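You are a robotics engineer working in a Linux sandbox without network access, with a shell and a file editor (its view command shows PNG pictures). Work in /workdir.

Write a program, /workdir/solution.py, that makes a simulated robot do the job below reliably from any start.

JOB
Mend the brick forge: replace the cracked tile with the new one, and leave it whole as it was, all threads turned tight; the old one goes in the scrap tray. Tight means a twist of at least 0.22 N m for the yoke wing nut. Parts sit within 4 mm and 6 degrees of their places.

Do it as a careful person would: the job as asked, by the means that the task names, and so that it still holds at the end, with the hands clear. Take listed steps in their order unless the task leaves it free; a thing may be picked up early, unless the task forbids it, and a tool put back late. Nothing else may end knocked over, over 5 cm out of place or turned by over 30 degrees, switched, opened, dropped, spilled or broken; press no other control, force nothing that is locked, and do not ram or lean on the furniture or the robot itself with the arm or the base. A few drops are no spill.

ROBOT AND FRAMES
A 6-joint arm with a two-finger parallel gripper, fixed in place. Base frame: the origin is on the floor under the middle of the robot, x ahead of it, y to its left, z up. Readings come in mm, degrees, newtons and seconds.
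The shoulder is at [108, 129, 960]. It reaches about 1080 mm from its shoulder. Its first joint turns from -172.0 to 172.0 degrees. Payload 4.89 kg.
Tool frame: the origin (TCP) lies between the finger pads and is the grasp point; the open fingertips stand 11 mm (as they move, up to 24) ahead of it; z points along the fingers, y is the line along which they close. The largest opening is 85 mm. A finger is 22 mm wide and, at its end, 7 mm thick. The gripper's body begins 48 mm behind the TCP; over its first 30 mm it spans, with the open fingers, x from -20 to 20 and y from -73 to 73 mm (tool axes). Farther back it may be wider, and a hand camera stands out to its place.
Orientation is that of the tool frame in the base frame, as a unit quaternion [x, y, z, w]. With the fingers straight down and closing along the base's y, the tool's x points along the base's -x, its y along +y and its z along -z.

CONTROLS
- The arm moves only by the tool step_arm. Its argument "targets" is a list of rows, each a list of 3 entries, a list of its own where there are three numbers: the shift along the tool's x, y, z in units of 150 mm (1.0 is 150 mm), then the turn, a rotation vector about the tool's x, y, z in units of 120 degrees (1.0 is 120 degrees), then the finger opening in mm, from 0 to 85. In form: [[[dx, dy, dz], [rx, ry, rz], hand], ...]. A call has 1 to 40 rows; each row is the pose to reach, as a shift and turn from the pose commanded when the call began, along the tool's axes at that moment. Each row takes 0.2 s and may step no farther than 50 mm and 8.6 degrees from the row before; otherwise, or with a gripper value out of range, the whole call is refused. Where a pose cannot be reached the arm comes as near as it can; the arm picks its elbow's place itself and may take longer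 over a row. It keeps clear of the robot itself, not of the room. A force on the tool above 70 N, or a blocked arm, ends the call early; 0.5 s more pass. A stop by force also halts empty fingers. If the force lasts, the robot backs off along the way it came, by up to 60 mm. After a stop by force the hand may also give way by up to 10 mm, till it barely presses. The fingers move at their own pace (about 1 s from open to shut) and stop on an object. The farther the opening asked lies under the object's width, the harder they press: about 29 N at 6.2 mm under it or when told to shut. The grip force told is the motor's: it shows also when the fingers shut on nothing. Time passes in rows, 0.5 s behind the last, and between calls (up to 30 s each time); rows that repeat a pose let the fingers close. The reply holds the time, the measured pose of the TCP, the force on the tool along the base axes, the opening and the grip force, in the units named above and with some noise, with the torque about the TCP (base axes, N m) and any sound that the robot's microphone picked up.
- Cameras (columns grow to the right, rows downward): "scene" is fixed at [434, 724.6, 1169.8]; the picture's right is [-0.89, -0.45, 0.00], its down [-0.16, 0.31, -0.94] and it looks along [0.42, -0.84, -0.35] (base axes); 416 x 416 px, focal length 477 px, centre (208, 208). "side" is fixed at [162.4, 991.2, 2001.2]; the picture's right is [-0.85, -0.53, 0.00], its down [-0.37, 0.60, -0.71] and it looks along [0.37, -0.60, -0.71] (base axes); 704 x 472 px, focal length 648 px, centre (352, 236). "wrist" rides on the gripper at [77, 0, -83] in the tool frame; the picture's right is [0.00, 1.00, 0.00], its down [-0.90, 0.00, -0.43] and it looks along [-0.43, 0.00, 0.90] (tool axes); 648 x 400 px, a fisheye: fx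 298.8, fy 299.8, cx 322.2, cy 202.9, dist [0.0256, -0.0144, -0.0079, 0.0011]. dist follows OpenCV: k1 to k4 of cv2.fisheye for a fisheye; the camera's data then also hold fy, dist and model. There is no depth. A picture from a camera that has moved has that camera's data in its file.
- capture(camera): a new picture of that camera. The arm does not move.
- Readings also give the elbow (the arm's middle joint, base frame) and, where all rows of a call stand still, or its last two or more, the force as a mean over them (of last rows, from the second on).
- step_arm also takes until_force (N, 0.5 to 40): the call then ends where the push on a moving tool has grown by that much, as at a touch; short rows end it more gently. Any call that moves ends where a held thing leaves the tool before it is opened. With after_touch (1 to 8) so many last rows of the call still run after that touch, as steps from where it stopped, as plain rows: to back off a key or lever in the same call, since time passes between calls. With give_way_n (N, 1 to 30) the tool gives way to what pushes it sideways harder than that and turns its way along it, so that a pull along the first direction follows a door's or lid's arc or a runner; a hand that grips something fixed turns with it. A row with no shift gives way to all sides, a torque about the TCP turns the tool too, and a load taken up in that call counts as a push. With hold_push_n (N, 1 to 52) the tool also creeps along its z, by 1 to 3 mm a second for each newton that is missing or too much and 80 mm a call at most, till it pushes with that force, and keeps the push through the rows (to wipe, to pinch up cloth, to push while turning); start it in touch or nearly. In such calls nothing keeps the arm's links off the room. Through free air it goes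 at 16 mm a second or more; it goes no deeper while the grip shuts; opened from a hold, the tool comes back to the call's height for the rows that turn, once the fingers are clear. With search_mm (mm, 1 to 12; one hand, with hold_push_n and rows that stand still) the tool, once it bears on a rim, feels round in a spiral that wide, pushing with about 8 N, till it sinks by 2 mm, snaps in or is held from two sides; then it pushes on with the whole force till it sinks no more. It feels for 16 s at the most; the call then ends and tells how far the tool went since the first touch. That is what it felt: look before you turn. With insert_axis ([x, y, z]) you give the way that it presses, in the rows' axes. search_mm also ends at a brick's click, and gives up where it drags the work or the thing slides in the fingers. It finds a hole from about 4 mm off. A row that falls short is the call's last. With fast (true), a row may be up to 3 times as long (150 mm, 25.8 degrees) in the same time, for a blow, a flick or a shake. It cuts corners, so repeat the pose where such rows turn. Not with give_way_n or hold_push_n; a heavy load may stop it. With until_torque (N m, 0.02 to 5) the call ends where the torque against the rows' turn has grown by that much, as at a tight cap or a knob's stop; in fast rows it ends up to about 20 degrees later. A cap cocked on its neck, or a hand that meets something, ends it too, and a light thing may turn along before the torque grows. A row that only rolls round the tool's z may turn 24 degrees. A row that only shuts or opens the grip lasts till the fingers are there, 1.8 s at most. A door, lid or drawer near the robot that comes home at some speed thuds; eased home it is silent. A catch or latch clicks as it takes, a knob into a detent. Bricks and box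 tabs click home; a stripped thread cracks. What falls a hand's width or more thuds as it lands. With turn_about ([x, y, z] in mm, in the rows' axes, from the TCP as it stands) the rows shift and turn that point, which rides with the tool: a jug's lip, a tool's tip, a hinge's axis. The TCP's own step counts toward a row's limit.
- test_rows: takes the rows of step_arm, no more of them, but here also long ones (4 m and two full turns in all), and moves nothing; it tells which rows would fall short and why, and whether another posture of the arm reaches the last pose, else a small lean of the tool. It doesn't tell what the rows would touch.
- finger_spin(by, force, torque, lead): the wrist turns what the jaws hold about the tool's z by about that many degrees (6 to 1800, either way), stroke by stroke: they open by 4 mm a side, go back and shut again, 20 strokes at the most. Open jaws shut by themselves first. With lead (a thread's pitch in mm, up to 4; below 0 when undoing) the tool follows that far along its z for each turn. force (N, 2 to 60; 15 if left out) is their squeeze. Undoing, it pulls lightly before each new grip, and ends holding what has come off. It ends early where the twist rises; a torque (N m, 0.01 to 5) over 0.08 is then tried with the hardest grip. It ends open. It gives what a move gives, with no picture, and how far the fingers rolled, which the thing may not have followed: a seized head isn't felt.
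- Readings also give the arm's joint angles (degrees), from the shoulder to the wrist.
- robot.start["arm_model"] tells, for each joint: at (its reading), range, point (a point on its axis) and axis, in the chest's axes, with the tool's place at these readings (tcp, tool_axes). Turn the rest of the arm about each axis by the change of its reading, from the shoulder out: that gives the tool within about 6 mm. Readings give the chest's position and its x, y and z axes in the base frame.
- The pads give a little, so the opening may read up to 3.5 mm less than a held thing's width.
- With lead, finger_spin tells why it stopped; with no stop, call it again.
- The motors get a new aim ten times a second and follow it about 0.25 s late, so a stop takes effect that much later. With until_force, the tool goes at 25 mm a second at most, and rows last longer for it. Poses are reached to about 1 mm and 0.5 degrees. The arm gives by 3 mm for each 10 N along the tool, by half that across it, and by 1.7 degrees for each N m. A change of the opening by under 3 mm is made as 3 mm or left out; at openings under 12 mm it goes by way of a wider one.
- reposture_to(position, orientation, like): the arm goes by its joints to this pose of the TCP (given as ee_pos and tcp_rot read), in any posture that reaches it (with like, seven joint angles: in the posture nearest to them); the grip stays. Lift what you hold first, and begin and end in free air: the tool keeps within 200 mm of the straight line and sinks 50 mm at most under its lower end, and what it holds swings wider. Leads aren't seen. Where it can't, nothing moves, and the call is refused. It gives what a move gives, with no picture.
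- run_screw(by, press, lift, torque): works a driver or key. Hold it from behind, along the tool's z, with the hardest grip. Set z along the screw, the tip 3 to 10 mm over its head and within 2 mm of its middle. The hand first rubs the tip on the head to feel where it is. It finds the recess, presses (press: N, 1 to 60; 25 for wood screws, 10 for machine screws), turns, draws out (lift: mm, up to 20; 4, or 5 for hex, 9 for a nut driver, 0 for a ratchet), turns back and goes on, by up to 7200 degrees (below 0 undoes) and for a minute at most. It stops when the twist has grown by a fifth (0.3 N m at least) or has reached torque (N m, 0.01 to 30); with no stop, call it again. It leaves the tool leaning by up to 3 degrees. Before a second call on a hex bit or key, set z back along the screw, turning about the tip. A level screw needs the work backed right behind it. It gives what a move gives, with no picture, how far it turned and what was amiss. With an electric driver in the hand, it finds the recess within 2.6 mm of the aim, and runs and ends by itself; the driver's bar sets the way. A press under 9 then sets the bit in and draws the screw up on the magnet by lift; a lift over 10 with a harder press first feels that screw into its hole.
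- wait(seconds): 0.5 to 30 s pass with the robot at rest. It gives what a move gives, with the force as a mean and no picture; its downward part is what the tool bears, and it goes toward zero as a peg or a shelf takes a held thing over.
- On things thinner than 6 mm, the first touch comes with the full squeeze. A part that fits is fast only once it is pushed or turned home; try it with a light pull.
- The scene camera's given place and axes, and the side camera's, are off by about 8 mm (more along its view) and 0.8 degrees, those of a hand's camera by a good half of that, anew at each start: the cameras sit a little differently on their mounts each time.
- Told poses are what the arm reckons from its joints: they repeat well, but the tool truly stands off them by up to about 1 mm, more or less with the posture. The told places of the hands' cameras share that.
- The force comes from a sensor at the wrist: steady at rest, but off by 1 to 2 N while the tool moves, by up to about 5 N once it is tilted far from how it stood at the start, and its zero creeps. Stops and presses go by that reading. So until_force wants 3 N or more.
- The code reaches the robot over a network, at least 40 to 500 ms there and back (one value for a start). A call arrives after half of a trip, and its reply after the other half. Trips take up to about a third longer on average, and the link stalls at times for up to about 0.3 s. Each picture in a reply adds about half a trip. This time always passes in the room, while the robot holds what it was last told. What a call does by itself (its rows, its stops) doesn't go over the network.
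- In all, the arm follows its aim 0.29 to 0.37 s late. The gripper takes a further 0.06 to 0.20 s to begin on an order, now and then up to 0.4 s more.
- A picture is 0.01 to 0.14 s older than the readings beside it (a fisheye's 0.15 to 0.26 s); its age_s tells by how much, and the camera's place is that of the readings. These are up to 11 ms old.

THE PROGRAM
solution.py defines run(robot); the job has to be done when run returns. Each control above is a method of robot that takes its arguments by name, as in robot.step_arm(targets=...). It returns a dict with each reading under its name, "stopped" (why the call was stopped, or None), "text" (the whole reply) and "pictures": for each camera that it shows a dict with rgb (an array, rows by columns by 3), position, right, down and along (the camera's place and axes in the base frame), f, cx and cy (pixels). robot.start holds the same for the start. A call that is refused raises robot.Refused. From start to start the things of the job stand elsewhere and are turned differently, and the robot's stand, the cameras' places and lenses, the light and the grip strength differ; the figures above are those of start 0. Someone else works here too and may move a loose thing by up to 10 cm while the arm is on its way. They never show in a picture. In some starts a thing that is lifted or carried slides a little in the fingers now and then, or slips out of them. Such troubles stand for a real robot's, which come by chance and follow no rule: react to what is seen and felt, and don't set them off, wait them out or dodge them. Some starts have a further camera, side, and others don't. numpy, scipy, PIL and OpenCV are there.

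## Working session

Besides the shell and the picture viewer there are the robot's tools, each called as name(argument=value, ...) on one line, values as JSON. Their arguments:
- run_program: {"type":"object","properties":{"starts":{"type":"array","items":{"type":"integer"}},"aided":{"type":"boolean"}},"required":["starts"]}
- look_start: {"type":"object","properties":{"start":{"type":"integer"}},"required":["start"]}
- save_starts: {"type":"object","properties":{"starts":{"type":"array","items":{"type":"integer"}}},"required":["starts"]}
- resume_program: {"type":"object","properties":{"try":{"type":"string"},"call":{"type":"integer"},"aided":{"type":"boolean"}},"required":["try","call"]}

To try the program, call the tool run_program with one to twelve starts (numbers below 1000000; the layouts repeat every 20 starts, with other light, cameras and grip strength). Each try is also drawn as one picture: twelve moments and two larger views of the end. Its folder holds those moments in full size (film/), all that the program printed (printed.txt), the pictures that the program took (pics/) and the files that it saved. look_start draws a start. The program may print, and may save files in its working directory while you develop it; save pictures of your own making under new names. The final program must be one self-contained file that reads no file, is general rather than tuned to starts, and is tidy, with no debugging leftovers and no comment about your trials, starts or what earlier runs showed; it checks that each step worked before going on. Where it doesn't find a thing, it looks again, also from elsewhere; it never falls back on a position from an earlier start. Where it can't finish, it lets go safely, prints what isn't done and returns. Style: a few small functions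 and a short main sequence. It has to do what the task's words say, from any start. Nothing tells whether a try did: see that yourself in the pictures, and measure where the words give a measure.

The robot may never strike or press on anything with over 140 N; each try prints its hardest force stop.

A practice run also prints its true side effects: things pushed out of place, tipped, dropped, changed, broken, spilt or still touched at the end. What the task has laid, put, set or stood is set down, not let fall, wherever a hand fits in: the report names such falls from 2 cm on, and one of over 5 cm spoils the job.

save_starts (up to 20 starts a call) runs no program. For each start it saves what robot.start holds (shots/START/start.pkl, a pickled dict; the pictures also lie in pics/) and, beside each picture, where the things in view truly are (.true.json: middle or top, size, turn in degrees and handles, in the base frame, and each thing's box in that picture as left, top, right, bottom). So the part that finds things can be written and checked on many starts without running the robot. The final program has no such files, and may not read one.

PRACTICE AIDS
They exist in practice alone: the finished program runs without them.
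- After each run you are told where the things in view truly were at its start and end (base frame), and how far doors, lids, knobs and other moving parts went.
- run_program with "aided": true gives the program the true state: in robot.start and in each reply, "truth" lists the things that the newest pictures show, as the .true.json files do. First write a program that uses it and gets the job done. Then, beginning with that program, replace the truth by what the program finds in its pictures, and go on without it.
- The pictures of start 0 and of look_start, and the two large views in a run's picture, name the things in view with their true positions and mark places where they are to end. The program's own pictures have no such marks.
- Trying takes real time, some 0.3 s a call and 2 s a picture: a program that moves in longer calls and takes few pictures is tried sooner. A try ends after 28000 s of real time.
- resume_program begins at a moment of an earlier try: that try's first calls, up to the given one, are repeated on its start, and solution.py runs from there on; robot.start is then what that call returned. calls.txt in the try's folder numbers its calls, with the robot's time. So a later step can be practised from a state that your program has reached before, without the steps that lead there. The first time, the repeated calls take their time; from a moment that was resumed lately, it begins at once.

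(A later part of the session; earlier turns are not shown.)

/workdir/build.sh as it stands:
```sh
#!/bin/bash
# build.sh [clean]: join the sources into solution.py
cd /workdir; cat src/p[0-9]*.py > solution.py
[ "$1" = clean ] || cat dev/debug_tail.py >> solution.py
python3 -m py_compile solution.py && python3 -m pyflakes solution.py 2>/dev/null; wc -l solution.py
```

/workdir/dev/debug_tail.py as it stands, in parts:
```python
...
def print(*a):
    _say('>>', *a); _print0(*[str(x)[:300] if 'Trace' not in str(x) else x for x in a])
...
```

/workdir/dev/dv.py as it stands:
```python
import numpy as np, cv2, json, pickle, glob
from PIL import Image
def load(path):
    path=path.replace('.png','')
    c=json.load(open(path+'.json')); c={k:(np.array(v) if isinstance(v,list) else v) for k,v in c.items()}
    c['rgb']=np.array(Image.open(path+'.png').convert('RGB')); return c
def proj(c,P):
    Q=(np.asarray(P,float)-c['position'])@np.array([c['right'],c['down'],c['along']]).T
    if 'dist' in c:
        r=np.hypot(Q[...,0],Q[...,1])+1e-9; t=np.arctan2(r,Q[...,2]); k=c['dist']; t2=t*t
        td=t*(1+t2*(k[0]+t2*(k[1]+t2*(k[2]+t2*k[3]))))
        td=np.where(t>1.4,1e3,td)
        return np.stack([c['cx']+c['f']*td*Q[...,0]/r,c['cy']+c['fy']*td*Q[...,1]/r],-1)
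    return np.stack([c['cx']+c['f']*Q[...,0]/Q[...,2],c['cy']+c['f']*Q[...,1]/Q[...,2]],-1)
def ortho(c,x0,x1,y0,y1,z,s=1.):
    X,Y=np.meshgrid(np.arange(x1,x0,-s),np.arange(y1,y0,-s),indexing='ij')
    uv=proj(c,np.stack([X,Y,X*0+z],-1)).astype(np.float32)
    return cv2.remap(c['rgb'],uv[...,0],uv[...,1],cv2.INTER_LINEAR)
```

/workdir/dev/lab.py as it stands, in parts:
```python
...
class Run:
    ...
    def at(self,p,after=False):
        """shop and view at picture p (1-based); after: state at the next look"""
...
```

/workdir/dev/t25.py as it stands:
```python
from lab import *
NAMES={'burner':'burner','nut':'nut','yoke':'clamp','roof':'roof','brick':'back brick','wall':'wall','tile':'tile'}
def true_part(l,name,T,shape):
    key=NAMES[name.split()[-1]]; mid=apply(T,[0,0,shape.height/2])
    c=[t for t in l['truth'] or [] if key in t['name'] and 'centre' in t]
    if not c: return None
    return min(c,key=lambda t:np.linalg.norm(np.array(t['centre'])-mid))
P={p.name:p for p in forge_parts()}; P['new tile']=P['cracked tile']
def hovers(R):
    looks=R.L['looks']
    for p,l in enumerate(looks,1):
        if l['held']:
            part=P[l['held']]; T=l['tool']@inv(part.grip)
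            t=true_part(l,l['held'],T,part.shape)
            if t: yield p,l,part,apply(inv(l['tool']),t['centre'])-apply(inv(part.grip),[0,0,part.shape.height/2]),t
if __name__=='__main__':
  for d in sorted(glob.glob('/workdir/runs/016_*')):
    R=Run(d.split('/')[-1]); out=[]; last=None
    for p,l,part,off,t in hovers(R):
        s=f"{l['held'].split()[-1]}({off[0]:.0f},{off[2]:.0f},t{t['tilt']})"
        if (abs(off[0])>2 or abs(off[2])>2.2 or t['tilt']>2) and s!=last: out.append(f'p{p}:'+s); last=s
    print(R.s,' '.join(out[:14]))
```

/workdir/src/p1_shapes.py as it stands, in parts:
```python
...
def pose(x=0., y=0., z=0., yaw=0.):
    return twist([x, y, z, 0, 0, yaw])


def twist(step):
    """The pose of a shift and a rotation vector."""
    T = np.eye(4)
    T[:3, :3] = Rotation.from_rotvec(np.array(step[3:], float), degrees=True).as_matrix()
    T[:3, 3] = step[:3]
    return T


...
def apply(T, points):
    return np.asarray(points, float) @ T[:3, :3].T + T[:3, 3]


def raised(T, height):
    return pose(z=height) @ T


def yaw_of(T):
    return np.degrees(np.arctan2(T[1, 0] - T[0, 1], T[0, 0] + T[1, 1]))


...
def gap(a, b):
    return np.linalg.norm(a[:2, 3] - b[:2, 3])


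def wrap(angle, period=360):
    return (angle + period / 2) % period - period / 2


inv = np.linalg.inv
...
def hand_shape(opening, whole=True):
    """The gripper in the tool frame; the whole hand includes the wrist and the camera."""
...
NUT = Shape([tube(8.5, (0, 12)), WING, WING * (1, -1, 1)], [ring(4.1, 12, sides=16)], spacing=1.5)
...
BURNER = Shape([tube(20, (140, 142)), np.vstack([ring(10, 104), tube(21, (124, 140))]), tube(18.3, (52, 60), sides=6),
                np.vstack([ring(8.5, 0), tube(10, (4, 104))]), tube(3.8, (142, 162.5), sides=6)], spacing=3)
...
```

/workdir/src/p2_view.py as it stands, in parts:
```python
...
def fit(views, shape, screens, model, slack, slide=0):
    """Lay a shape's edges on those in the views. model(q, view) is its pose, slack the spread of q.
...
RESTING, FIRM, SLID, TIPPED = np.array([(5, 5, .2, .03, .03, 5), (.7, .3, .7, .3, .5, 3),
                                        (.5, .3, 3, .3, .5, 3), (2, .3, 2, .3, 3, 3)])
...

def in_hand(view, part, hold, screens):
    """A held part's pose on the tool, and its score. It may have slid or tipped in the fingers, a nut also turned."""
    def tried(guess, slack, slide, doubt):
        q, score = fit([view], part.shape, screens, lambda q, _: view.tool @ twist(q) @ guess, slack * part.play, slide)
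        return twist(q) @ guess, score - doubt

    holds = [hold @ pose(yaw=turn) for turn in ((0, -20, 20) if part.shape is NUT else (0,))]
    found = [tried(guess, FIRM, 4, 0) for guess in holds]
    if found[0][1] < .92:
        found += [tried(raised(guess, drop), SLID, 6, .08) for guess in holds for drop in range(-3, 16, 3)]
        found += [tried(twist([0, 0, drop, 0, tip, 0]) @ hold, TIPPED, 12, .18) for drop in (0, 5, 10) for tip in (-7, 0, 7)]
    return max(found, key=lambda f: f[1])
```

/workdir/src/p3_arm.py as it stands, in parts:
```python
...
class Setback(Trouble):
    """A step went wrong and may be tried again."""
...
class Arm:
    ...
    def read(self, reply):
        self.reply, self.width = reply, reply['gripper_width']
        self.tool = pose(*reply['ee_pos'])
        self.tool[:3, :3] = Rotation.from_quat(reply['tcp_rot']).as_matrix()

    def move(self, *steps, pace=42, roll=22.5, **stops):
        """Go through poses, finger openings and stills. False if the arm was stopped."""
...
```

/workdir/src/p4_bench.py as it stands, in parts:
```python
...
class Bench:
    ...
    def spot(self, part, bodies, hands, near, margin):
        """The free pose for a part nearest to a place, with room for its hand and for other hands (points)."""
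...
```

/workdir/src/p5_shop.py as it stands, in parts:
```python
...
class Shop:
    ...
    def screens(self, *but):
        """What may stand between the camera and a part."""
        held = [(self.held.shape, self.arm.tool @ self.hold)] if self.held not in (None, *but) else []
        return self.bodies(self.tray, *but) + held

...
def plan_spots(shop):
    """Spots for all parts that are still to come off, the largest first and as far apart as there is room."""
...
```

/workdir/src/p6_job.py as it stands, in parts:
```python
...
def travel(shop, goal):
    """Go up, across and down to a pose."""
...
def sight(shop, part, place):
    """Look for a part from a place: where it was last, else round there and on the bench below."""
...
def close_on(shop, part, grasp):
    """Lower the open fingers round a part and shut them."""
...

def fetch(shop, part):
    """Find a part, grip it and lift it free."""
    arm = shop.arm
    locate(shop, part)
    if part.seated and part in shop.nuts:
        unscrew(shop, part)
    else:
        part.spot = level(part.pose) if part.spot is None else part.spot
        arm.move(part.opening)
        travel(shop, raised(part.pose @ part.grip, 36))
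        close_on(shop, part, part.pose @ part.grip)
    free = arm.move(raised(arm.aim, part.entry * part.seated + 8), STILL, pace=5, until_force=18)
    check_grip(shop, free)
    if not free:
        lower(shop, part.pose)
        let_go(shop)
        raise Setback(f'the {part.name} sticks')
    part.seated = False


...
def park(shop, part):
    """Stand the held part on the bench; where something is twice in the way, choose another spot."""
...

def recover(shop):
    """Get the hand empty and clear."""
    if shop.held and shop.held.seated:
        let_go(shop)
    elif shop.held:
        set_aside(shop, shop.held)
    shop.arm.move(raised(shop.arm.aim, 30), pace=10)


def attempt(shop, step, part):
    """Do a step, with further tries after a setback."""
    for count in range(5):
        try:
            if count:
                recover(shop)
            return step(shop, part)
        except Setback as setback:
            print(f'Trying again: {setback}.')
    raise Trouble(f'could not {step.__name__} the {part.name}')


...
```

View /tmp/a.png

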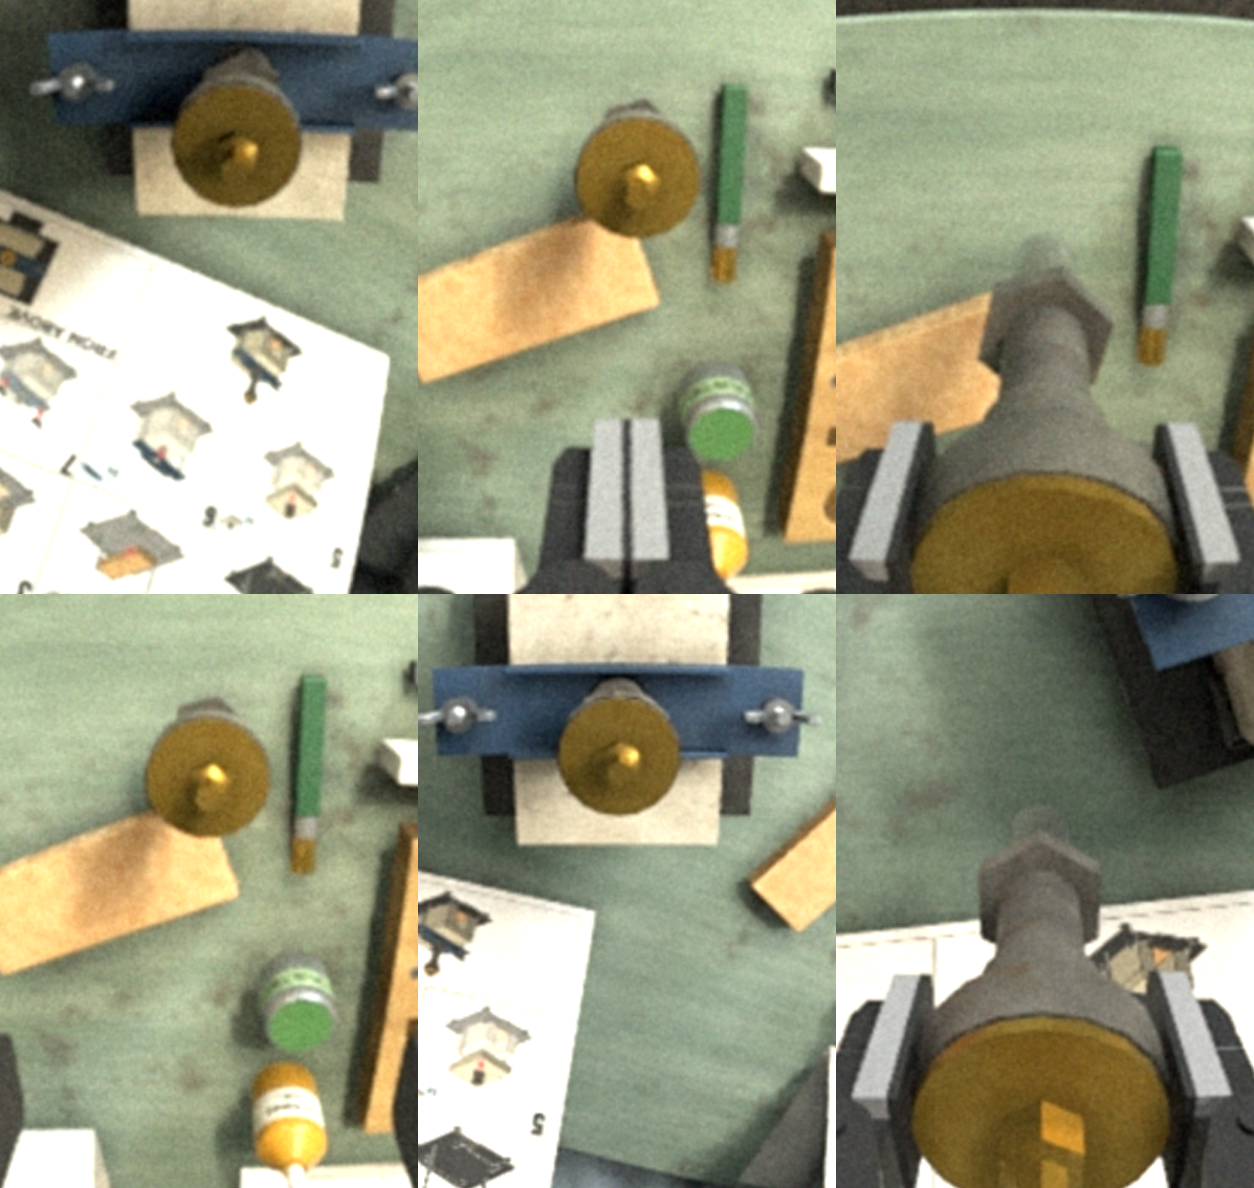

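```bash
cd /workdir/dev && cat t27.py; cat > t30.py <<'E'
from lab import *
for d in sorted(glob.glob('/workdir/runs/01[67]_*')):
    r=Run(d.split('/')[-1]); out=[]
    t0={t['name']:t for t in r.L['looks'][1]['truth']}
    for p,l in enumerate(r.L['looks'],1):
        if l['held']!='burner': continue
        tr=[t for t in l['truth'] if 'burner' in t['name']]
        if not tr: continue
        shop,v=r.at(p,True); part=shop.burner; part.play=np.ones(6)
        hold=shop.hold; true=wrap(tr[0]['yaw']-yaw_of(v.tool@hold),60)
        res=[]
        for turn in (0,-20,20):
            g=hold@pose(yaw=turn)
            q,s=fit([v],part.shape,shop.screens(part),lambda q,_:v.tool@twist(q)@g,np.array((.7,.3,.7,.3,.5,8)),4)
            res.append(f'{wrap(yaw_of(v.tool@twist(q)@g)-tr[0]["yaw"],60):5.0f}:{s:.2f}')
        out.append(f'true{true:5.0f} '+' '.join(res))
    print(d[-11:],t0['gas burner tube']['yaw']-t0['brick forge frame']['yaw'],' | '.join(out))
E
python3 t30.py
```

```text
from t25 import *
import re
from multiprocessing import Pool
def one(name):
    R=Run(name); hp={int(m) for m in re.findall(r'p(\d+)\] hover',open(R.dir+'/trace.txt').read())}; out=[]; prev=None
    for p,l,part,off,t in hovers(R):
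        if p not in hp or t['tilt']>15: continue
        shop,v=R.at(p); t0=time.time()
        hold,s=in_hand(v,shop.held,inv(part.grip) if shop.held not in shop.nuts else shop.hold,shop.screens(shop.held))
        err=apply(hold,[0,0,part.shape.height/2])-apply(inv(l['tool']),t['centre'])
        out.append((name,p,l['held'].split()[-1],off,err,tilt_of(l['tool']@hold),t['tilt'],s,time.time()-t0))
    return out
if __name__=='__main__':
    res=sum(Pool(2).map(one,[d.split('/')[-1] for g in sys.argv[1:] for d in sorted(glob.glob('/workdir/runs/'+g))]),[])
    for k in sorted({r[2] for r in res}):
        rs=[r for r in res if r[2]==k]; e=np.array([r[4] for r in rs])
        print(k,len(rs),'mean',e.mean(0),'sd',e.std(0),'score',np.percentile([r[7] for r in rs],[0,10,50]),f'{np.mean([r[8] for r in rs]):.1f}s')
    for r in res:
        if abs(r[4]).max()>2.2 or abs(r[5]-r[6])>2.2: print(r[0],r[1],r[2],'slid',r[3].round(),'err',r[4].round(1),f'tilt {r[5]:.1f}/{r[6]} s{r[7]:.2f}')
/016_start1 0.0 true   30   -29:0.78    15:0.62   -18:0.65
016_start11 0.0 true  -30   -29:0.71    10:0.61   -13:0.59 | true   30   -29:0.72     9:0.60    -9:0.65
016_start15 0.0 true  -30    29:0.70     9:0.57   -10:0.60
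016_start16 0.0 true   30    30:0.71    14:0.60   -15:0.59
016_start18 0.0 true   30   -29:0.62     9:0.52    -9:0.57 | true   29   -28:0.64     8:0.56   -10:0.53
016_start19 0.0 true   30   -30:0.60    12:0.54   -19:0.60
/016_start2 0.0 true   30   -30:0.72    18:0.61   -14:0.61 | true  -30   -30:0.74    10:0.64    -9:0.60
016_start20 0.0 true  -30   -29:0.70    10:0.57    -8:0.57
/016_start6 0.0 true   30   -29:0.67    12:0.51   -21:0.60 | true   29   -29:0.71     7:0.61    -9:0.58
/016_start7 0.0 true  -30   -28:0.65    10:0.55   -12:0.53 | true   30   -28:0.67    13:0.59   -11:0.56
/016_start8 0.0 true   30   -30:0.63    10:0.54   -13:0.48 | true  -30    30:0.70     8:0.59   -12:0.58
/016_start9 0.0 true   30    29:0.76     7:0.60   -16:0.62 | true   29   -30:0.70     8:0.56   -14:0.59
017_start15 0.0 true   30    30:0.72    14:0.58   -11:0.64 | true  -30    30:0.69     9:0.58   -11:0.59
017_start19 0.0 true   16   -23:0.55   -30:0.58     9:0.50 | true   15   -20:0.60    28:0.59     7:0.59
017_start21 0.0 true  -30   -29:0.70    17:0.58    -9:0.49 | true  -30   -29:0.70    10:0.65   -11:0.64
017_start23 0.0 true   30   -29:0.70     8:0.64   -13:0.59 | true  -30   -29:0.64    11:0.56   -17:0.55
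017_start25 0.0 true   30    30:0.74    12:0.58    -7:0.55 | true   30    30:0.78    12:0.66   -11:0.61
017_start30 0.0 true   30   -29:0.68    10:0.63   -12:0.56
017_start32 0.0 true  -30    29:0.69    13:0.63   -20:0.64 | true   24   -28:0.65    13:0.56    -7:0.58
017_start33 0.0 true   30   -29:0.66     7:0.52   -11:0.57 | true   30    29:0.83     6:0.58   -13:0.68
017_start34 0.0 true   30   -30:0.70    15:0.56   -11:0.57 | true   29    29:0.66     8:0.61   -12:0.59
017_start36 0.0 true  -30    30:0.78    14:0.62   -13:0.57 | true   30   -30:0.65     6:0.52   -10:0.55
017_start37 0.0 true   30    29:0.80    14:0.62   -14:0.65 | true   30    29:0.76    14:0.62    -9:0.64
017_start40 0.0 true  -30    29:0.61    10:0.56   -16:0.55 | true   30    30:0.76     8:0.54   -10:0.59
```

```bash
cd /workdir && python3 - <<'E'
import re
p='src/p2_view.py'; s=open(p).read()
old=s[s.index('def in_hand('):]
new='''def in_hand(view, part, hold, screens):
    """A held part's pose on the tool, and its score. It may have slid or tipped, and a round one turned."""
    def tried(guess, slack, slide, doubt):
        q, score = fit([view], part.shape, screens, lambda q, _: view.tool @ twist(q) @ guess, slack, slide)
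        return twist(q) @ guess, score - doubt

    turns = {NUT: (0, -20, 20), BURNER: (0, -10, 10, -20, 20, 30)}.get(part.shape, [0])
    holds = [hold @ pose(yaw=turn) for turn in turns]
    found = [tried(guess, FIRM, 4, 0) for guess in holds]
    if found[0][1] < .92:
        found += [tried(raised(guess, drop), SLID, 6, .08) for guess in holds for drop in range(-3, 16, 3)]
        found += [tried(twist([0, 0, drop, 0, tip, 0]) @ hold, TIPPED, 12, .18)
                  for drop in (0, 5, 10) for tip in (-7, 0, 7)]
    return max(found, key=lambda f: f[1])
'''
open(p,'w').write(s.replace(old,new))
E
cd dev; cat > t30.py <<'E'
from lab import *
from multiprocessing import Pool
def one(d):
    r=Run(d.split('/')[-1]); out=[]
    for p,l in enumerate(r.L['looks'],1):
        if l['held']!='burner': continue
        tr=[t for t in l['truth'] if 'burner' in t['name']]
        if not tr: continue
        shop,v=r.at(p); part=shop.burner
        res=[]
        for turn in (0,7,-14,25):
            h,s=in_hand(v,part,inv(part.grip)@pose(yaw=turn),shop.screens(part))
            err=apply(h,[0,0,81])-apply(inv(l['tool']),tr[0]['centre'])
            res.append(f'{wrap(yaw_of(v.tool@h)-tr[0]["yaw"]+30,60):4.0f}:{s:.2f}/{abs(err).max():.1f}')
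        out.append(' '.join(res))
    return d[-11:]+' '+' | '.join(out)
print('\n'.join(Pool(2).map(one,sorted(glob.glob('/workdir/runs/01[67]_*')))))
E
nproc; time python3 t30.py
```

```text
2
/016_start1    1:0.74/0.1   -0:0.74/0.3   -0:0.72/0.2   -1:0.74/0.3
016_start11   -4:0.70/1.0    1:0.72/0.9    0:0.72/1.0    3:0.70/1.0 |    5:0.72/1.8    3:0.72/1.8    3:0.73/1.8    2:0.73/1.8
016_start15   -4:0.70/0.5    3:0.74/0.4    2:0.75/0.5   -2:0.75/0.5
016_start16   -2:0.73/0.5    2:0.73/0.7    1:0.73/0.7    1:0.73/0.7
016_start18    1:0.61/1.0    4:0.64/0.9   -0:0.64/1.0   -0:0.64/1.0 |    2:0.60/0.9    4:0.62/1.0    1:0.61/1.0   -0:0.64/1.0
016_start19    5:0.64/0.6   -1:0.62/0.7    3:0.63/0.6    3:0.65/0.7
/016_start2    0:0.72/1.2   -1:0.71/1.2   -1:0.69/1.2   -2:0.71/1.2 |    5:0.72/1.0   -2:0.75/1.0   -3:0.74/1.0   -4:0.75/1.0
016_start20    1:0.67/0.5    0:0.70/0.5    3:0.71/0.6    2:0.72/0.6
/016_start6   -3:0.63/0.6    3:0.70/0.5    2:0.63/0.5   -1:0.66/0.7 |    1:0.70/1.0    0:0.71/1.0    0:0.70/1.0    3:0.71/0.9
/016_start7    5:0.64/0.7    0:0.66/0.8    0:0.68/0.8   -0:0.67/0.8 |    1:0.65/0.7   -1:0.62/0.8   -2:0.63/0.9   -2:0.64/0.9
/016_start8   -4:0.66/1.0   -0:0.66/1.0    4:0.67/0.9   -1:0.66/1.0 |    4:0.76/0.3    2:0.75/0.4   -1:0.78/0.6   -2:0.78/0.6
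/016_start9   -0:0.76/0.8   -1:0.76/0.8   -1:0.77/0.8   -2:0.76/0.8 |    0:0.71/0.8   -0:0.69/0.7   -1:0.70/0.7   -2:0.66/0.7
017_start15    3:0.72/0.3    2:0.71/0.3    1:0.72/0.3    1:0.71/0.3 |   -0:0.67/0.6   -1:0.67/0.7   -1:0.66/0.7   -2:0.67/0.7
017_start19   10:0.60/0.7   -2:0.59/1.5   -3:0.61/1.4    0:0.59/1.5 |  -13:0.62/0.9  -25:0.64/0.8  -10:0.64/0.8  -11:0.64/0.9
017_start21    0:0.69/0.5   -1:0.73/0.5   -1:0.73/0.5   -1:0.73/0.5 |    1:0.73/0.8    0:0.77/0.7   -0:0.73/0.7    3:0.72/0.7
017_start23    1:0.69/0.8   -0:0.69/0.8   -1:0.67/0.7   -1:0.67/0.7 |   -9:0.62/0.7    5:0.60/0.8    4:0.60/0.7    4:0.62/0.8
017_start25   -0:0.76/0.8   -1:0.79/0.8   -1:0.79/0.8   -1:0.77/0.8 |   -0:0.77/1.0    1:0.79/1.0    1:0.80/1.0    1:0.79/1.0
017_start30    1:0.66/0.8    3:0.66/0.6    3:0.67/0.6    3:0.66/0.7
017_start32   -4:0.74/0.9   -1:0.74/1.3   -2:0.75/1.3   -2:0.74/1.3 |   -2:0.72/1.1    1:0.71/1.2   -3:0.70/1.1   -0:0.74/1.2
017_start33    1:0.68/0.8   -0:0.68/0.8   -1:0.69/0.8   -2:0.70/0.8 |   -1:0.85/0.6   -1:0.83/0.6   -1:0.84/0.6   -1:0.84/0.6
017_start34    1:0.70/0.3   -1:0.68/0.4   -2:0.68/0.4   -2:0.71/0.5 |    1:0.60/2.5    0:0.60/2.7   -1:0.58/2.8   -1:0.59/2.8
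017_start36   -0:0.78/0.4   -1:0.76/0.4    1:0.79/0.3    1:0.79/0.3 |    0:0.63/0.6    0:0.66/0.6   -0:0.66/0.6    2:0.66/0.6
017_start37   -1:0.81/0.6   -1:0.78/0.7   -5:0.76/0.7   -2:0.78/0.7 |   -1:0.76/0.3   -1:0.74/0.3   -1:0.76/0.3   -1:0.75/0.4
017_start40   -5:0.66/0.9   -2:0.64/0.5   -2:0.64/0.6   -3:0.64/0.6 |   -1:0.69/0.6   -1:0.63/0.5    1:0.66/0.6    1:0.67/0.6
real	2m19.633s
user	4m33.471s
sys	0m0.215s
```

```bash
cd /workdir && python3 - <<'E'
p='src/p2_view.py'; s=open(p).read()
old=s[s.index('def in_hand('):]
new='''def in_hand(view, part, hold, screens):
    """A held part's pose on the tool, and its score. It may have slid or tipped, and a round one turned."""
    def tried(guess, slack, slide, doubt):
        q, score = fit([view], part.shape, screens, lambda q, _: view.tool @ twist(q) @ guess, slack * part.play, slide)
        return twist(q) @ guess, score - doubt

    turns = {NUT: (0, -20, 20), BURNER: (0, -10, 10, -20, 20, 30)}.get(part.shape, [0])
    holds = [(hold @ pose(yaw=turn), .04 * bool(turn)) for turn in turns]
    found = [tried(guess, FIRM, 4, doubt) for guess, doubt in holds]
    if found[0][1] < .92:
        found += [tried(raised(guess, drop), SLID, 6, doubt + .08) for guess, doubt in holds for drop in range(-3, 16, 3)]
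        found += [tried(twist([0, 0, drop, 0, tip, 0]) @ hold, TIPPED, 12, .18)
                  for drop in (0, 5, 10) for tip in (-7, 0, 7)]
    return max(found, key=lambda f: f[1])
'''
open(p,'w').write(s.replace(old,new))
E
cd dev; time python3 t30.py
```

```text
/016_start1    0:0.72/0.2   -3:0.70/0.3   -4:0.69/0.3   -5:0.70/0.3
016_start11   -0:0.71/0.8    7:0.65/1.0   -4:0.68/1.0   -5:0.66/0.9 |    0:0.72/1.8   -3:0.69/1.8   -4:0.66/1.8   -5:0.66/1.7
016_start15   -0:0.70/0.6   -3:0.73/0.5   -4:0.69/0.5    5:0.64/0.5
016_start16    0:0.74/0.7   -3:0.68/0.5   -4:0.66/0.5   -5:0.63/0.5
016_start18    0:0.62/1.0   -3:0.62/0.9   -4:0.58/0.9   -5:0.59/0.9 |    1:0.59/1.0   -2:0.58/1.1   -3:0.57/1.1   -4:0.57/1.0
016_start19    0:0.59/0.7    7:0.57/2.1    6:0.58/0.5    5:0.63/0.6
/016_start2    0:0.74/1.2    7:0.66/0.9   -4:0.64/1.1   -5:0.63/1.0 |   -0:0.72/1.0    7:0.70/0.9    6:0.72/0.9   -5:0.71/0.9
016_start20   -0:0.68/0.6   -3:0.66/0.6   -4:0.63/0.6   -5:0.60/0.6
/016_start6    0:0.59/0.7    7:0.61/0.4    6:0.58/0.4    5:0.56/0.4 |    1:0.72/1.0   -2:0.66/0.9   -3:0.65/0.9   -4:0.64/0.9
/016_start7   -0:0.62/0.8    7:0.64/0.7    6:0.57/0.7    5:0.59/0.7 |    0:0.61/0.8    7:0.62/0.7    6:0.60/0.7    5:0.60/0.7
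/016_start8    0:0.64/1.0   -3:0.61/1.0   -4:0.62/1.0   -5:0.62/1.0 |   -0:0.76/0.6    7:0.72/0.1   -4:0.73/0.5   -5:0.70/0.4
/016_start9    0:0.73/0.8   -3:0.71/0.8   -4:0.68/0.7   -5:0.63/0.6 |    1:0.66/0.7   -2:0.64/0.7   -3:0.60/0.6   -4:0.59/0.5
017_start15    0:0.70/0.3   -3:0.65/0.4   -4:0.64/0.4    5:0.62/0.4 |   -0:0.68/0.6   -3:0.65/0.7   -4:0.61/0.7   -5:0.62/0.7
017_start19   14:0.58/0.7   21:0.56/0.6    0:0.58/1.5   -1:0.57/1.6 |    5:0.59/0.9  -18:0.57/0.9  -19:0.58/1.0  -20:0.62/0.9
017_start21   -0:0.71/0.5   -3:0.64/0.5  -14:0.63/1.4   -5:0.62/0.7 |   -0:0.76/0.7   -3:0.68/0.8   -4:0.66/1.0   -5:0.62/1.1
017_start23    0:0.67/0.8   -3:0.60/0.7   -4:0.61/0.6    5:0.61/0.7 |   -0:0.56/0.9   -3:0.60/0.8  -14:0.59/0.7   -5:0.58/0.8
017_start25    0:0.75/0.8   -3:0.71/0.8   -4:0.68/0.7   -5:0.66/0.6 |    0:0.77/1.0   -3:0.75/0.9   -4:0.72/0.9   -5:0.69/0.9
017_start30    0:0.66/1.2    7:0.64/0.4    6:0.57/0.3   -5:0.59/0.5
017_start32   -0:0.73/1.4   -3:0.70/1.2   -4:0.70/1.0   -5:0.70/0.9 |   16:0.60/1.1    3:0.63/1.2    2:0.60/1.2    1:0.67/1.2
017_start33    0:0.68/0.8   -3:0.68/0.8   -4:0.64/0.8   -5:0.64/0.9 |    0:0.81/0.6   -3:0.77/0.6   -4:0.74/0.5   -5:0.74/0.5
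017_start34    0:0.70/0.4   -3:0.64/0.4   -4:0.64/0.4    5:0.60/0.6 |    1:0.60/2.5    8:0.55/2.4   -3:0.52/2.7    6:0.55/2.6
017_start36    0:0.79/0.4   -3:0.68/0.5    6:0.65/0.3   -5:0.67/0.5 |    0:0.65/0.6   -3:0.59/0.6   -4:0.60/0.5   -5:0.58/0.6
017_start37    0:0.80/0.6   -3:0.75/0.7   -4:0.73/0.7   -5:0.70/0.7 |    0:0.76/0.3    7:0.69/0.3   -4:0.71/0.4   -5:0.66/0.4
017_start40   -0:0.60/0.3   -3:0.60/0.7   -4:0.64/0.8   25:0.59/1.2 |    0:0.70/0.6    7:0.61/0.6   -4:0.65/0.4   -5:0.65/0.4
real	2m13.945s
user	4m24.288s
sys	0m0.245s
```

```bash
cd /workdir && python3 - <<'E'
p='src/p2_view.py'; s=open(p).read()
old=s[s.index("    turns = {NUT"):s.index("        found += [tried(twist")]
new='''    holds = [hold @ pose(yaw=turn) for turn in ((0, -20, 20) if part.shape is NUT else (0,))]
    found = [tried(guess, FIRM, 4, 0) for guess in holds]
    if found[0][1] < .92:
        found += [tried(raised(guess, drop), SLID, 6, .08) for guess in holds for drop in range(-3, 16, 3)]
'''
s=s.replace(old,new).replace("It may have slid or tipped, and a round one turned.","It may have slid or tipped in the fingers, a nut also turned.")
open(p,'w').write(s)

p='src/p6_job.py'; s=open(p).read()
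s=s.replace('''def fetch(shop, part):
    """Find a part, grip it and lift it free."""
''','''def approach(shop, part):
    """Bring the open fingers over a part. A loose one gets a last look from there."""
    before, over = part.pose, raised(part.pose @ part.grip, 36)
    shop.arm.move(part.opening)
    if part.seated:
        travel(shop, over)
    elif sight(shop, part, over) and gap(before, part.pose) > 4:
        raise Setback(f'the {part.name} has moved')
    part.pose = before


def fetch(shop, part):
    """Find a part, grip it and lift it free."""
''')
s=s.replace('''        arm.move(part.opening)
        travel(shop, raised(part.pose @ part.grip, 36))
        close_on(shop, part, part.pose @ part.grip)
''','''        approach(shop, part)
        close_on(shop, part, part.pose @ part.grip)
''')
s=s.replace('''def attempt(shop, step, part):''','''def in_the_way(shop, part):
    """What stands where the hand has to go to grip a part."""
    hand = apply(part.pose @ part.grip, hand_shape(part.opening).points)
    return [p for p in shop.parts if p is not part and p.shape.holds(apply(inv(p.pose), hand), 2).any()]


def make_room(shop, part):
    """If a loose part has come to lie close to others, open the fingers less, or else move those others aside."""
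    if not part.seated and in_the_way(shop, part):
        part.opening = part.width + 6
        for other in in_the_way(shop, part):
            if not other.seated and other not in (shop.frame, shop.tray, shop.old_tile):
                fetch(shop, other)
                plan_spots(shop)
                park(shop, other)


def attempt(shop, step, part):''')
s=s.replace('''                recover(shop)
            return step''','''                recover(shop)
                make_room(shop, part)
            return step''')
open(p,'w').write(s)
E
./build.sh; cd dev; cat > t31.py <<'E'
from lab import *
for name,p,k in [('017_start30',36,'new tile'),('017_start15',52,'yoke'),('017_start36',36,'new tile'),('017_start19',36,'new tile')]:
    shop,v=Run(name).at(p,True); shop.held=None; part=shop.P[k]
    a=[q.name for q in in_the_way(shop,part)]; part.opening=part.width+6
    b=in_the_way(shop,part); print(name,a,[q.name for q in b])
    for o in b:
        if o.grip is not None:
            shop.held=o; t=time.time(); plan_spots(shop); print(o.name,o.pose[:2,3],o.spot[:2,3],time.time()-t)
E
python3 t31.py
```

```text
1176 solution.py
017_start30 ['right wall'] ['right wall']
right wall [772.11 237.77] [845.03 270.06] 1.0856456756591797
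017_start15 ['scrap tray'] []
017_start36 [] []
017_start19 [] []
```

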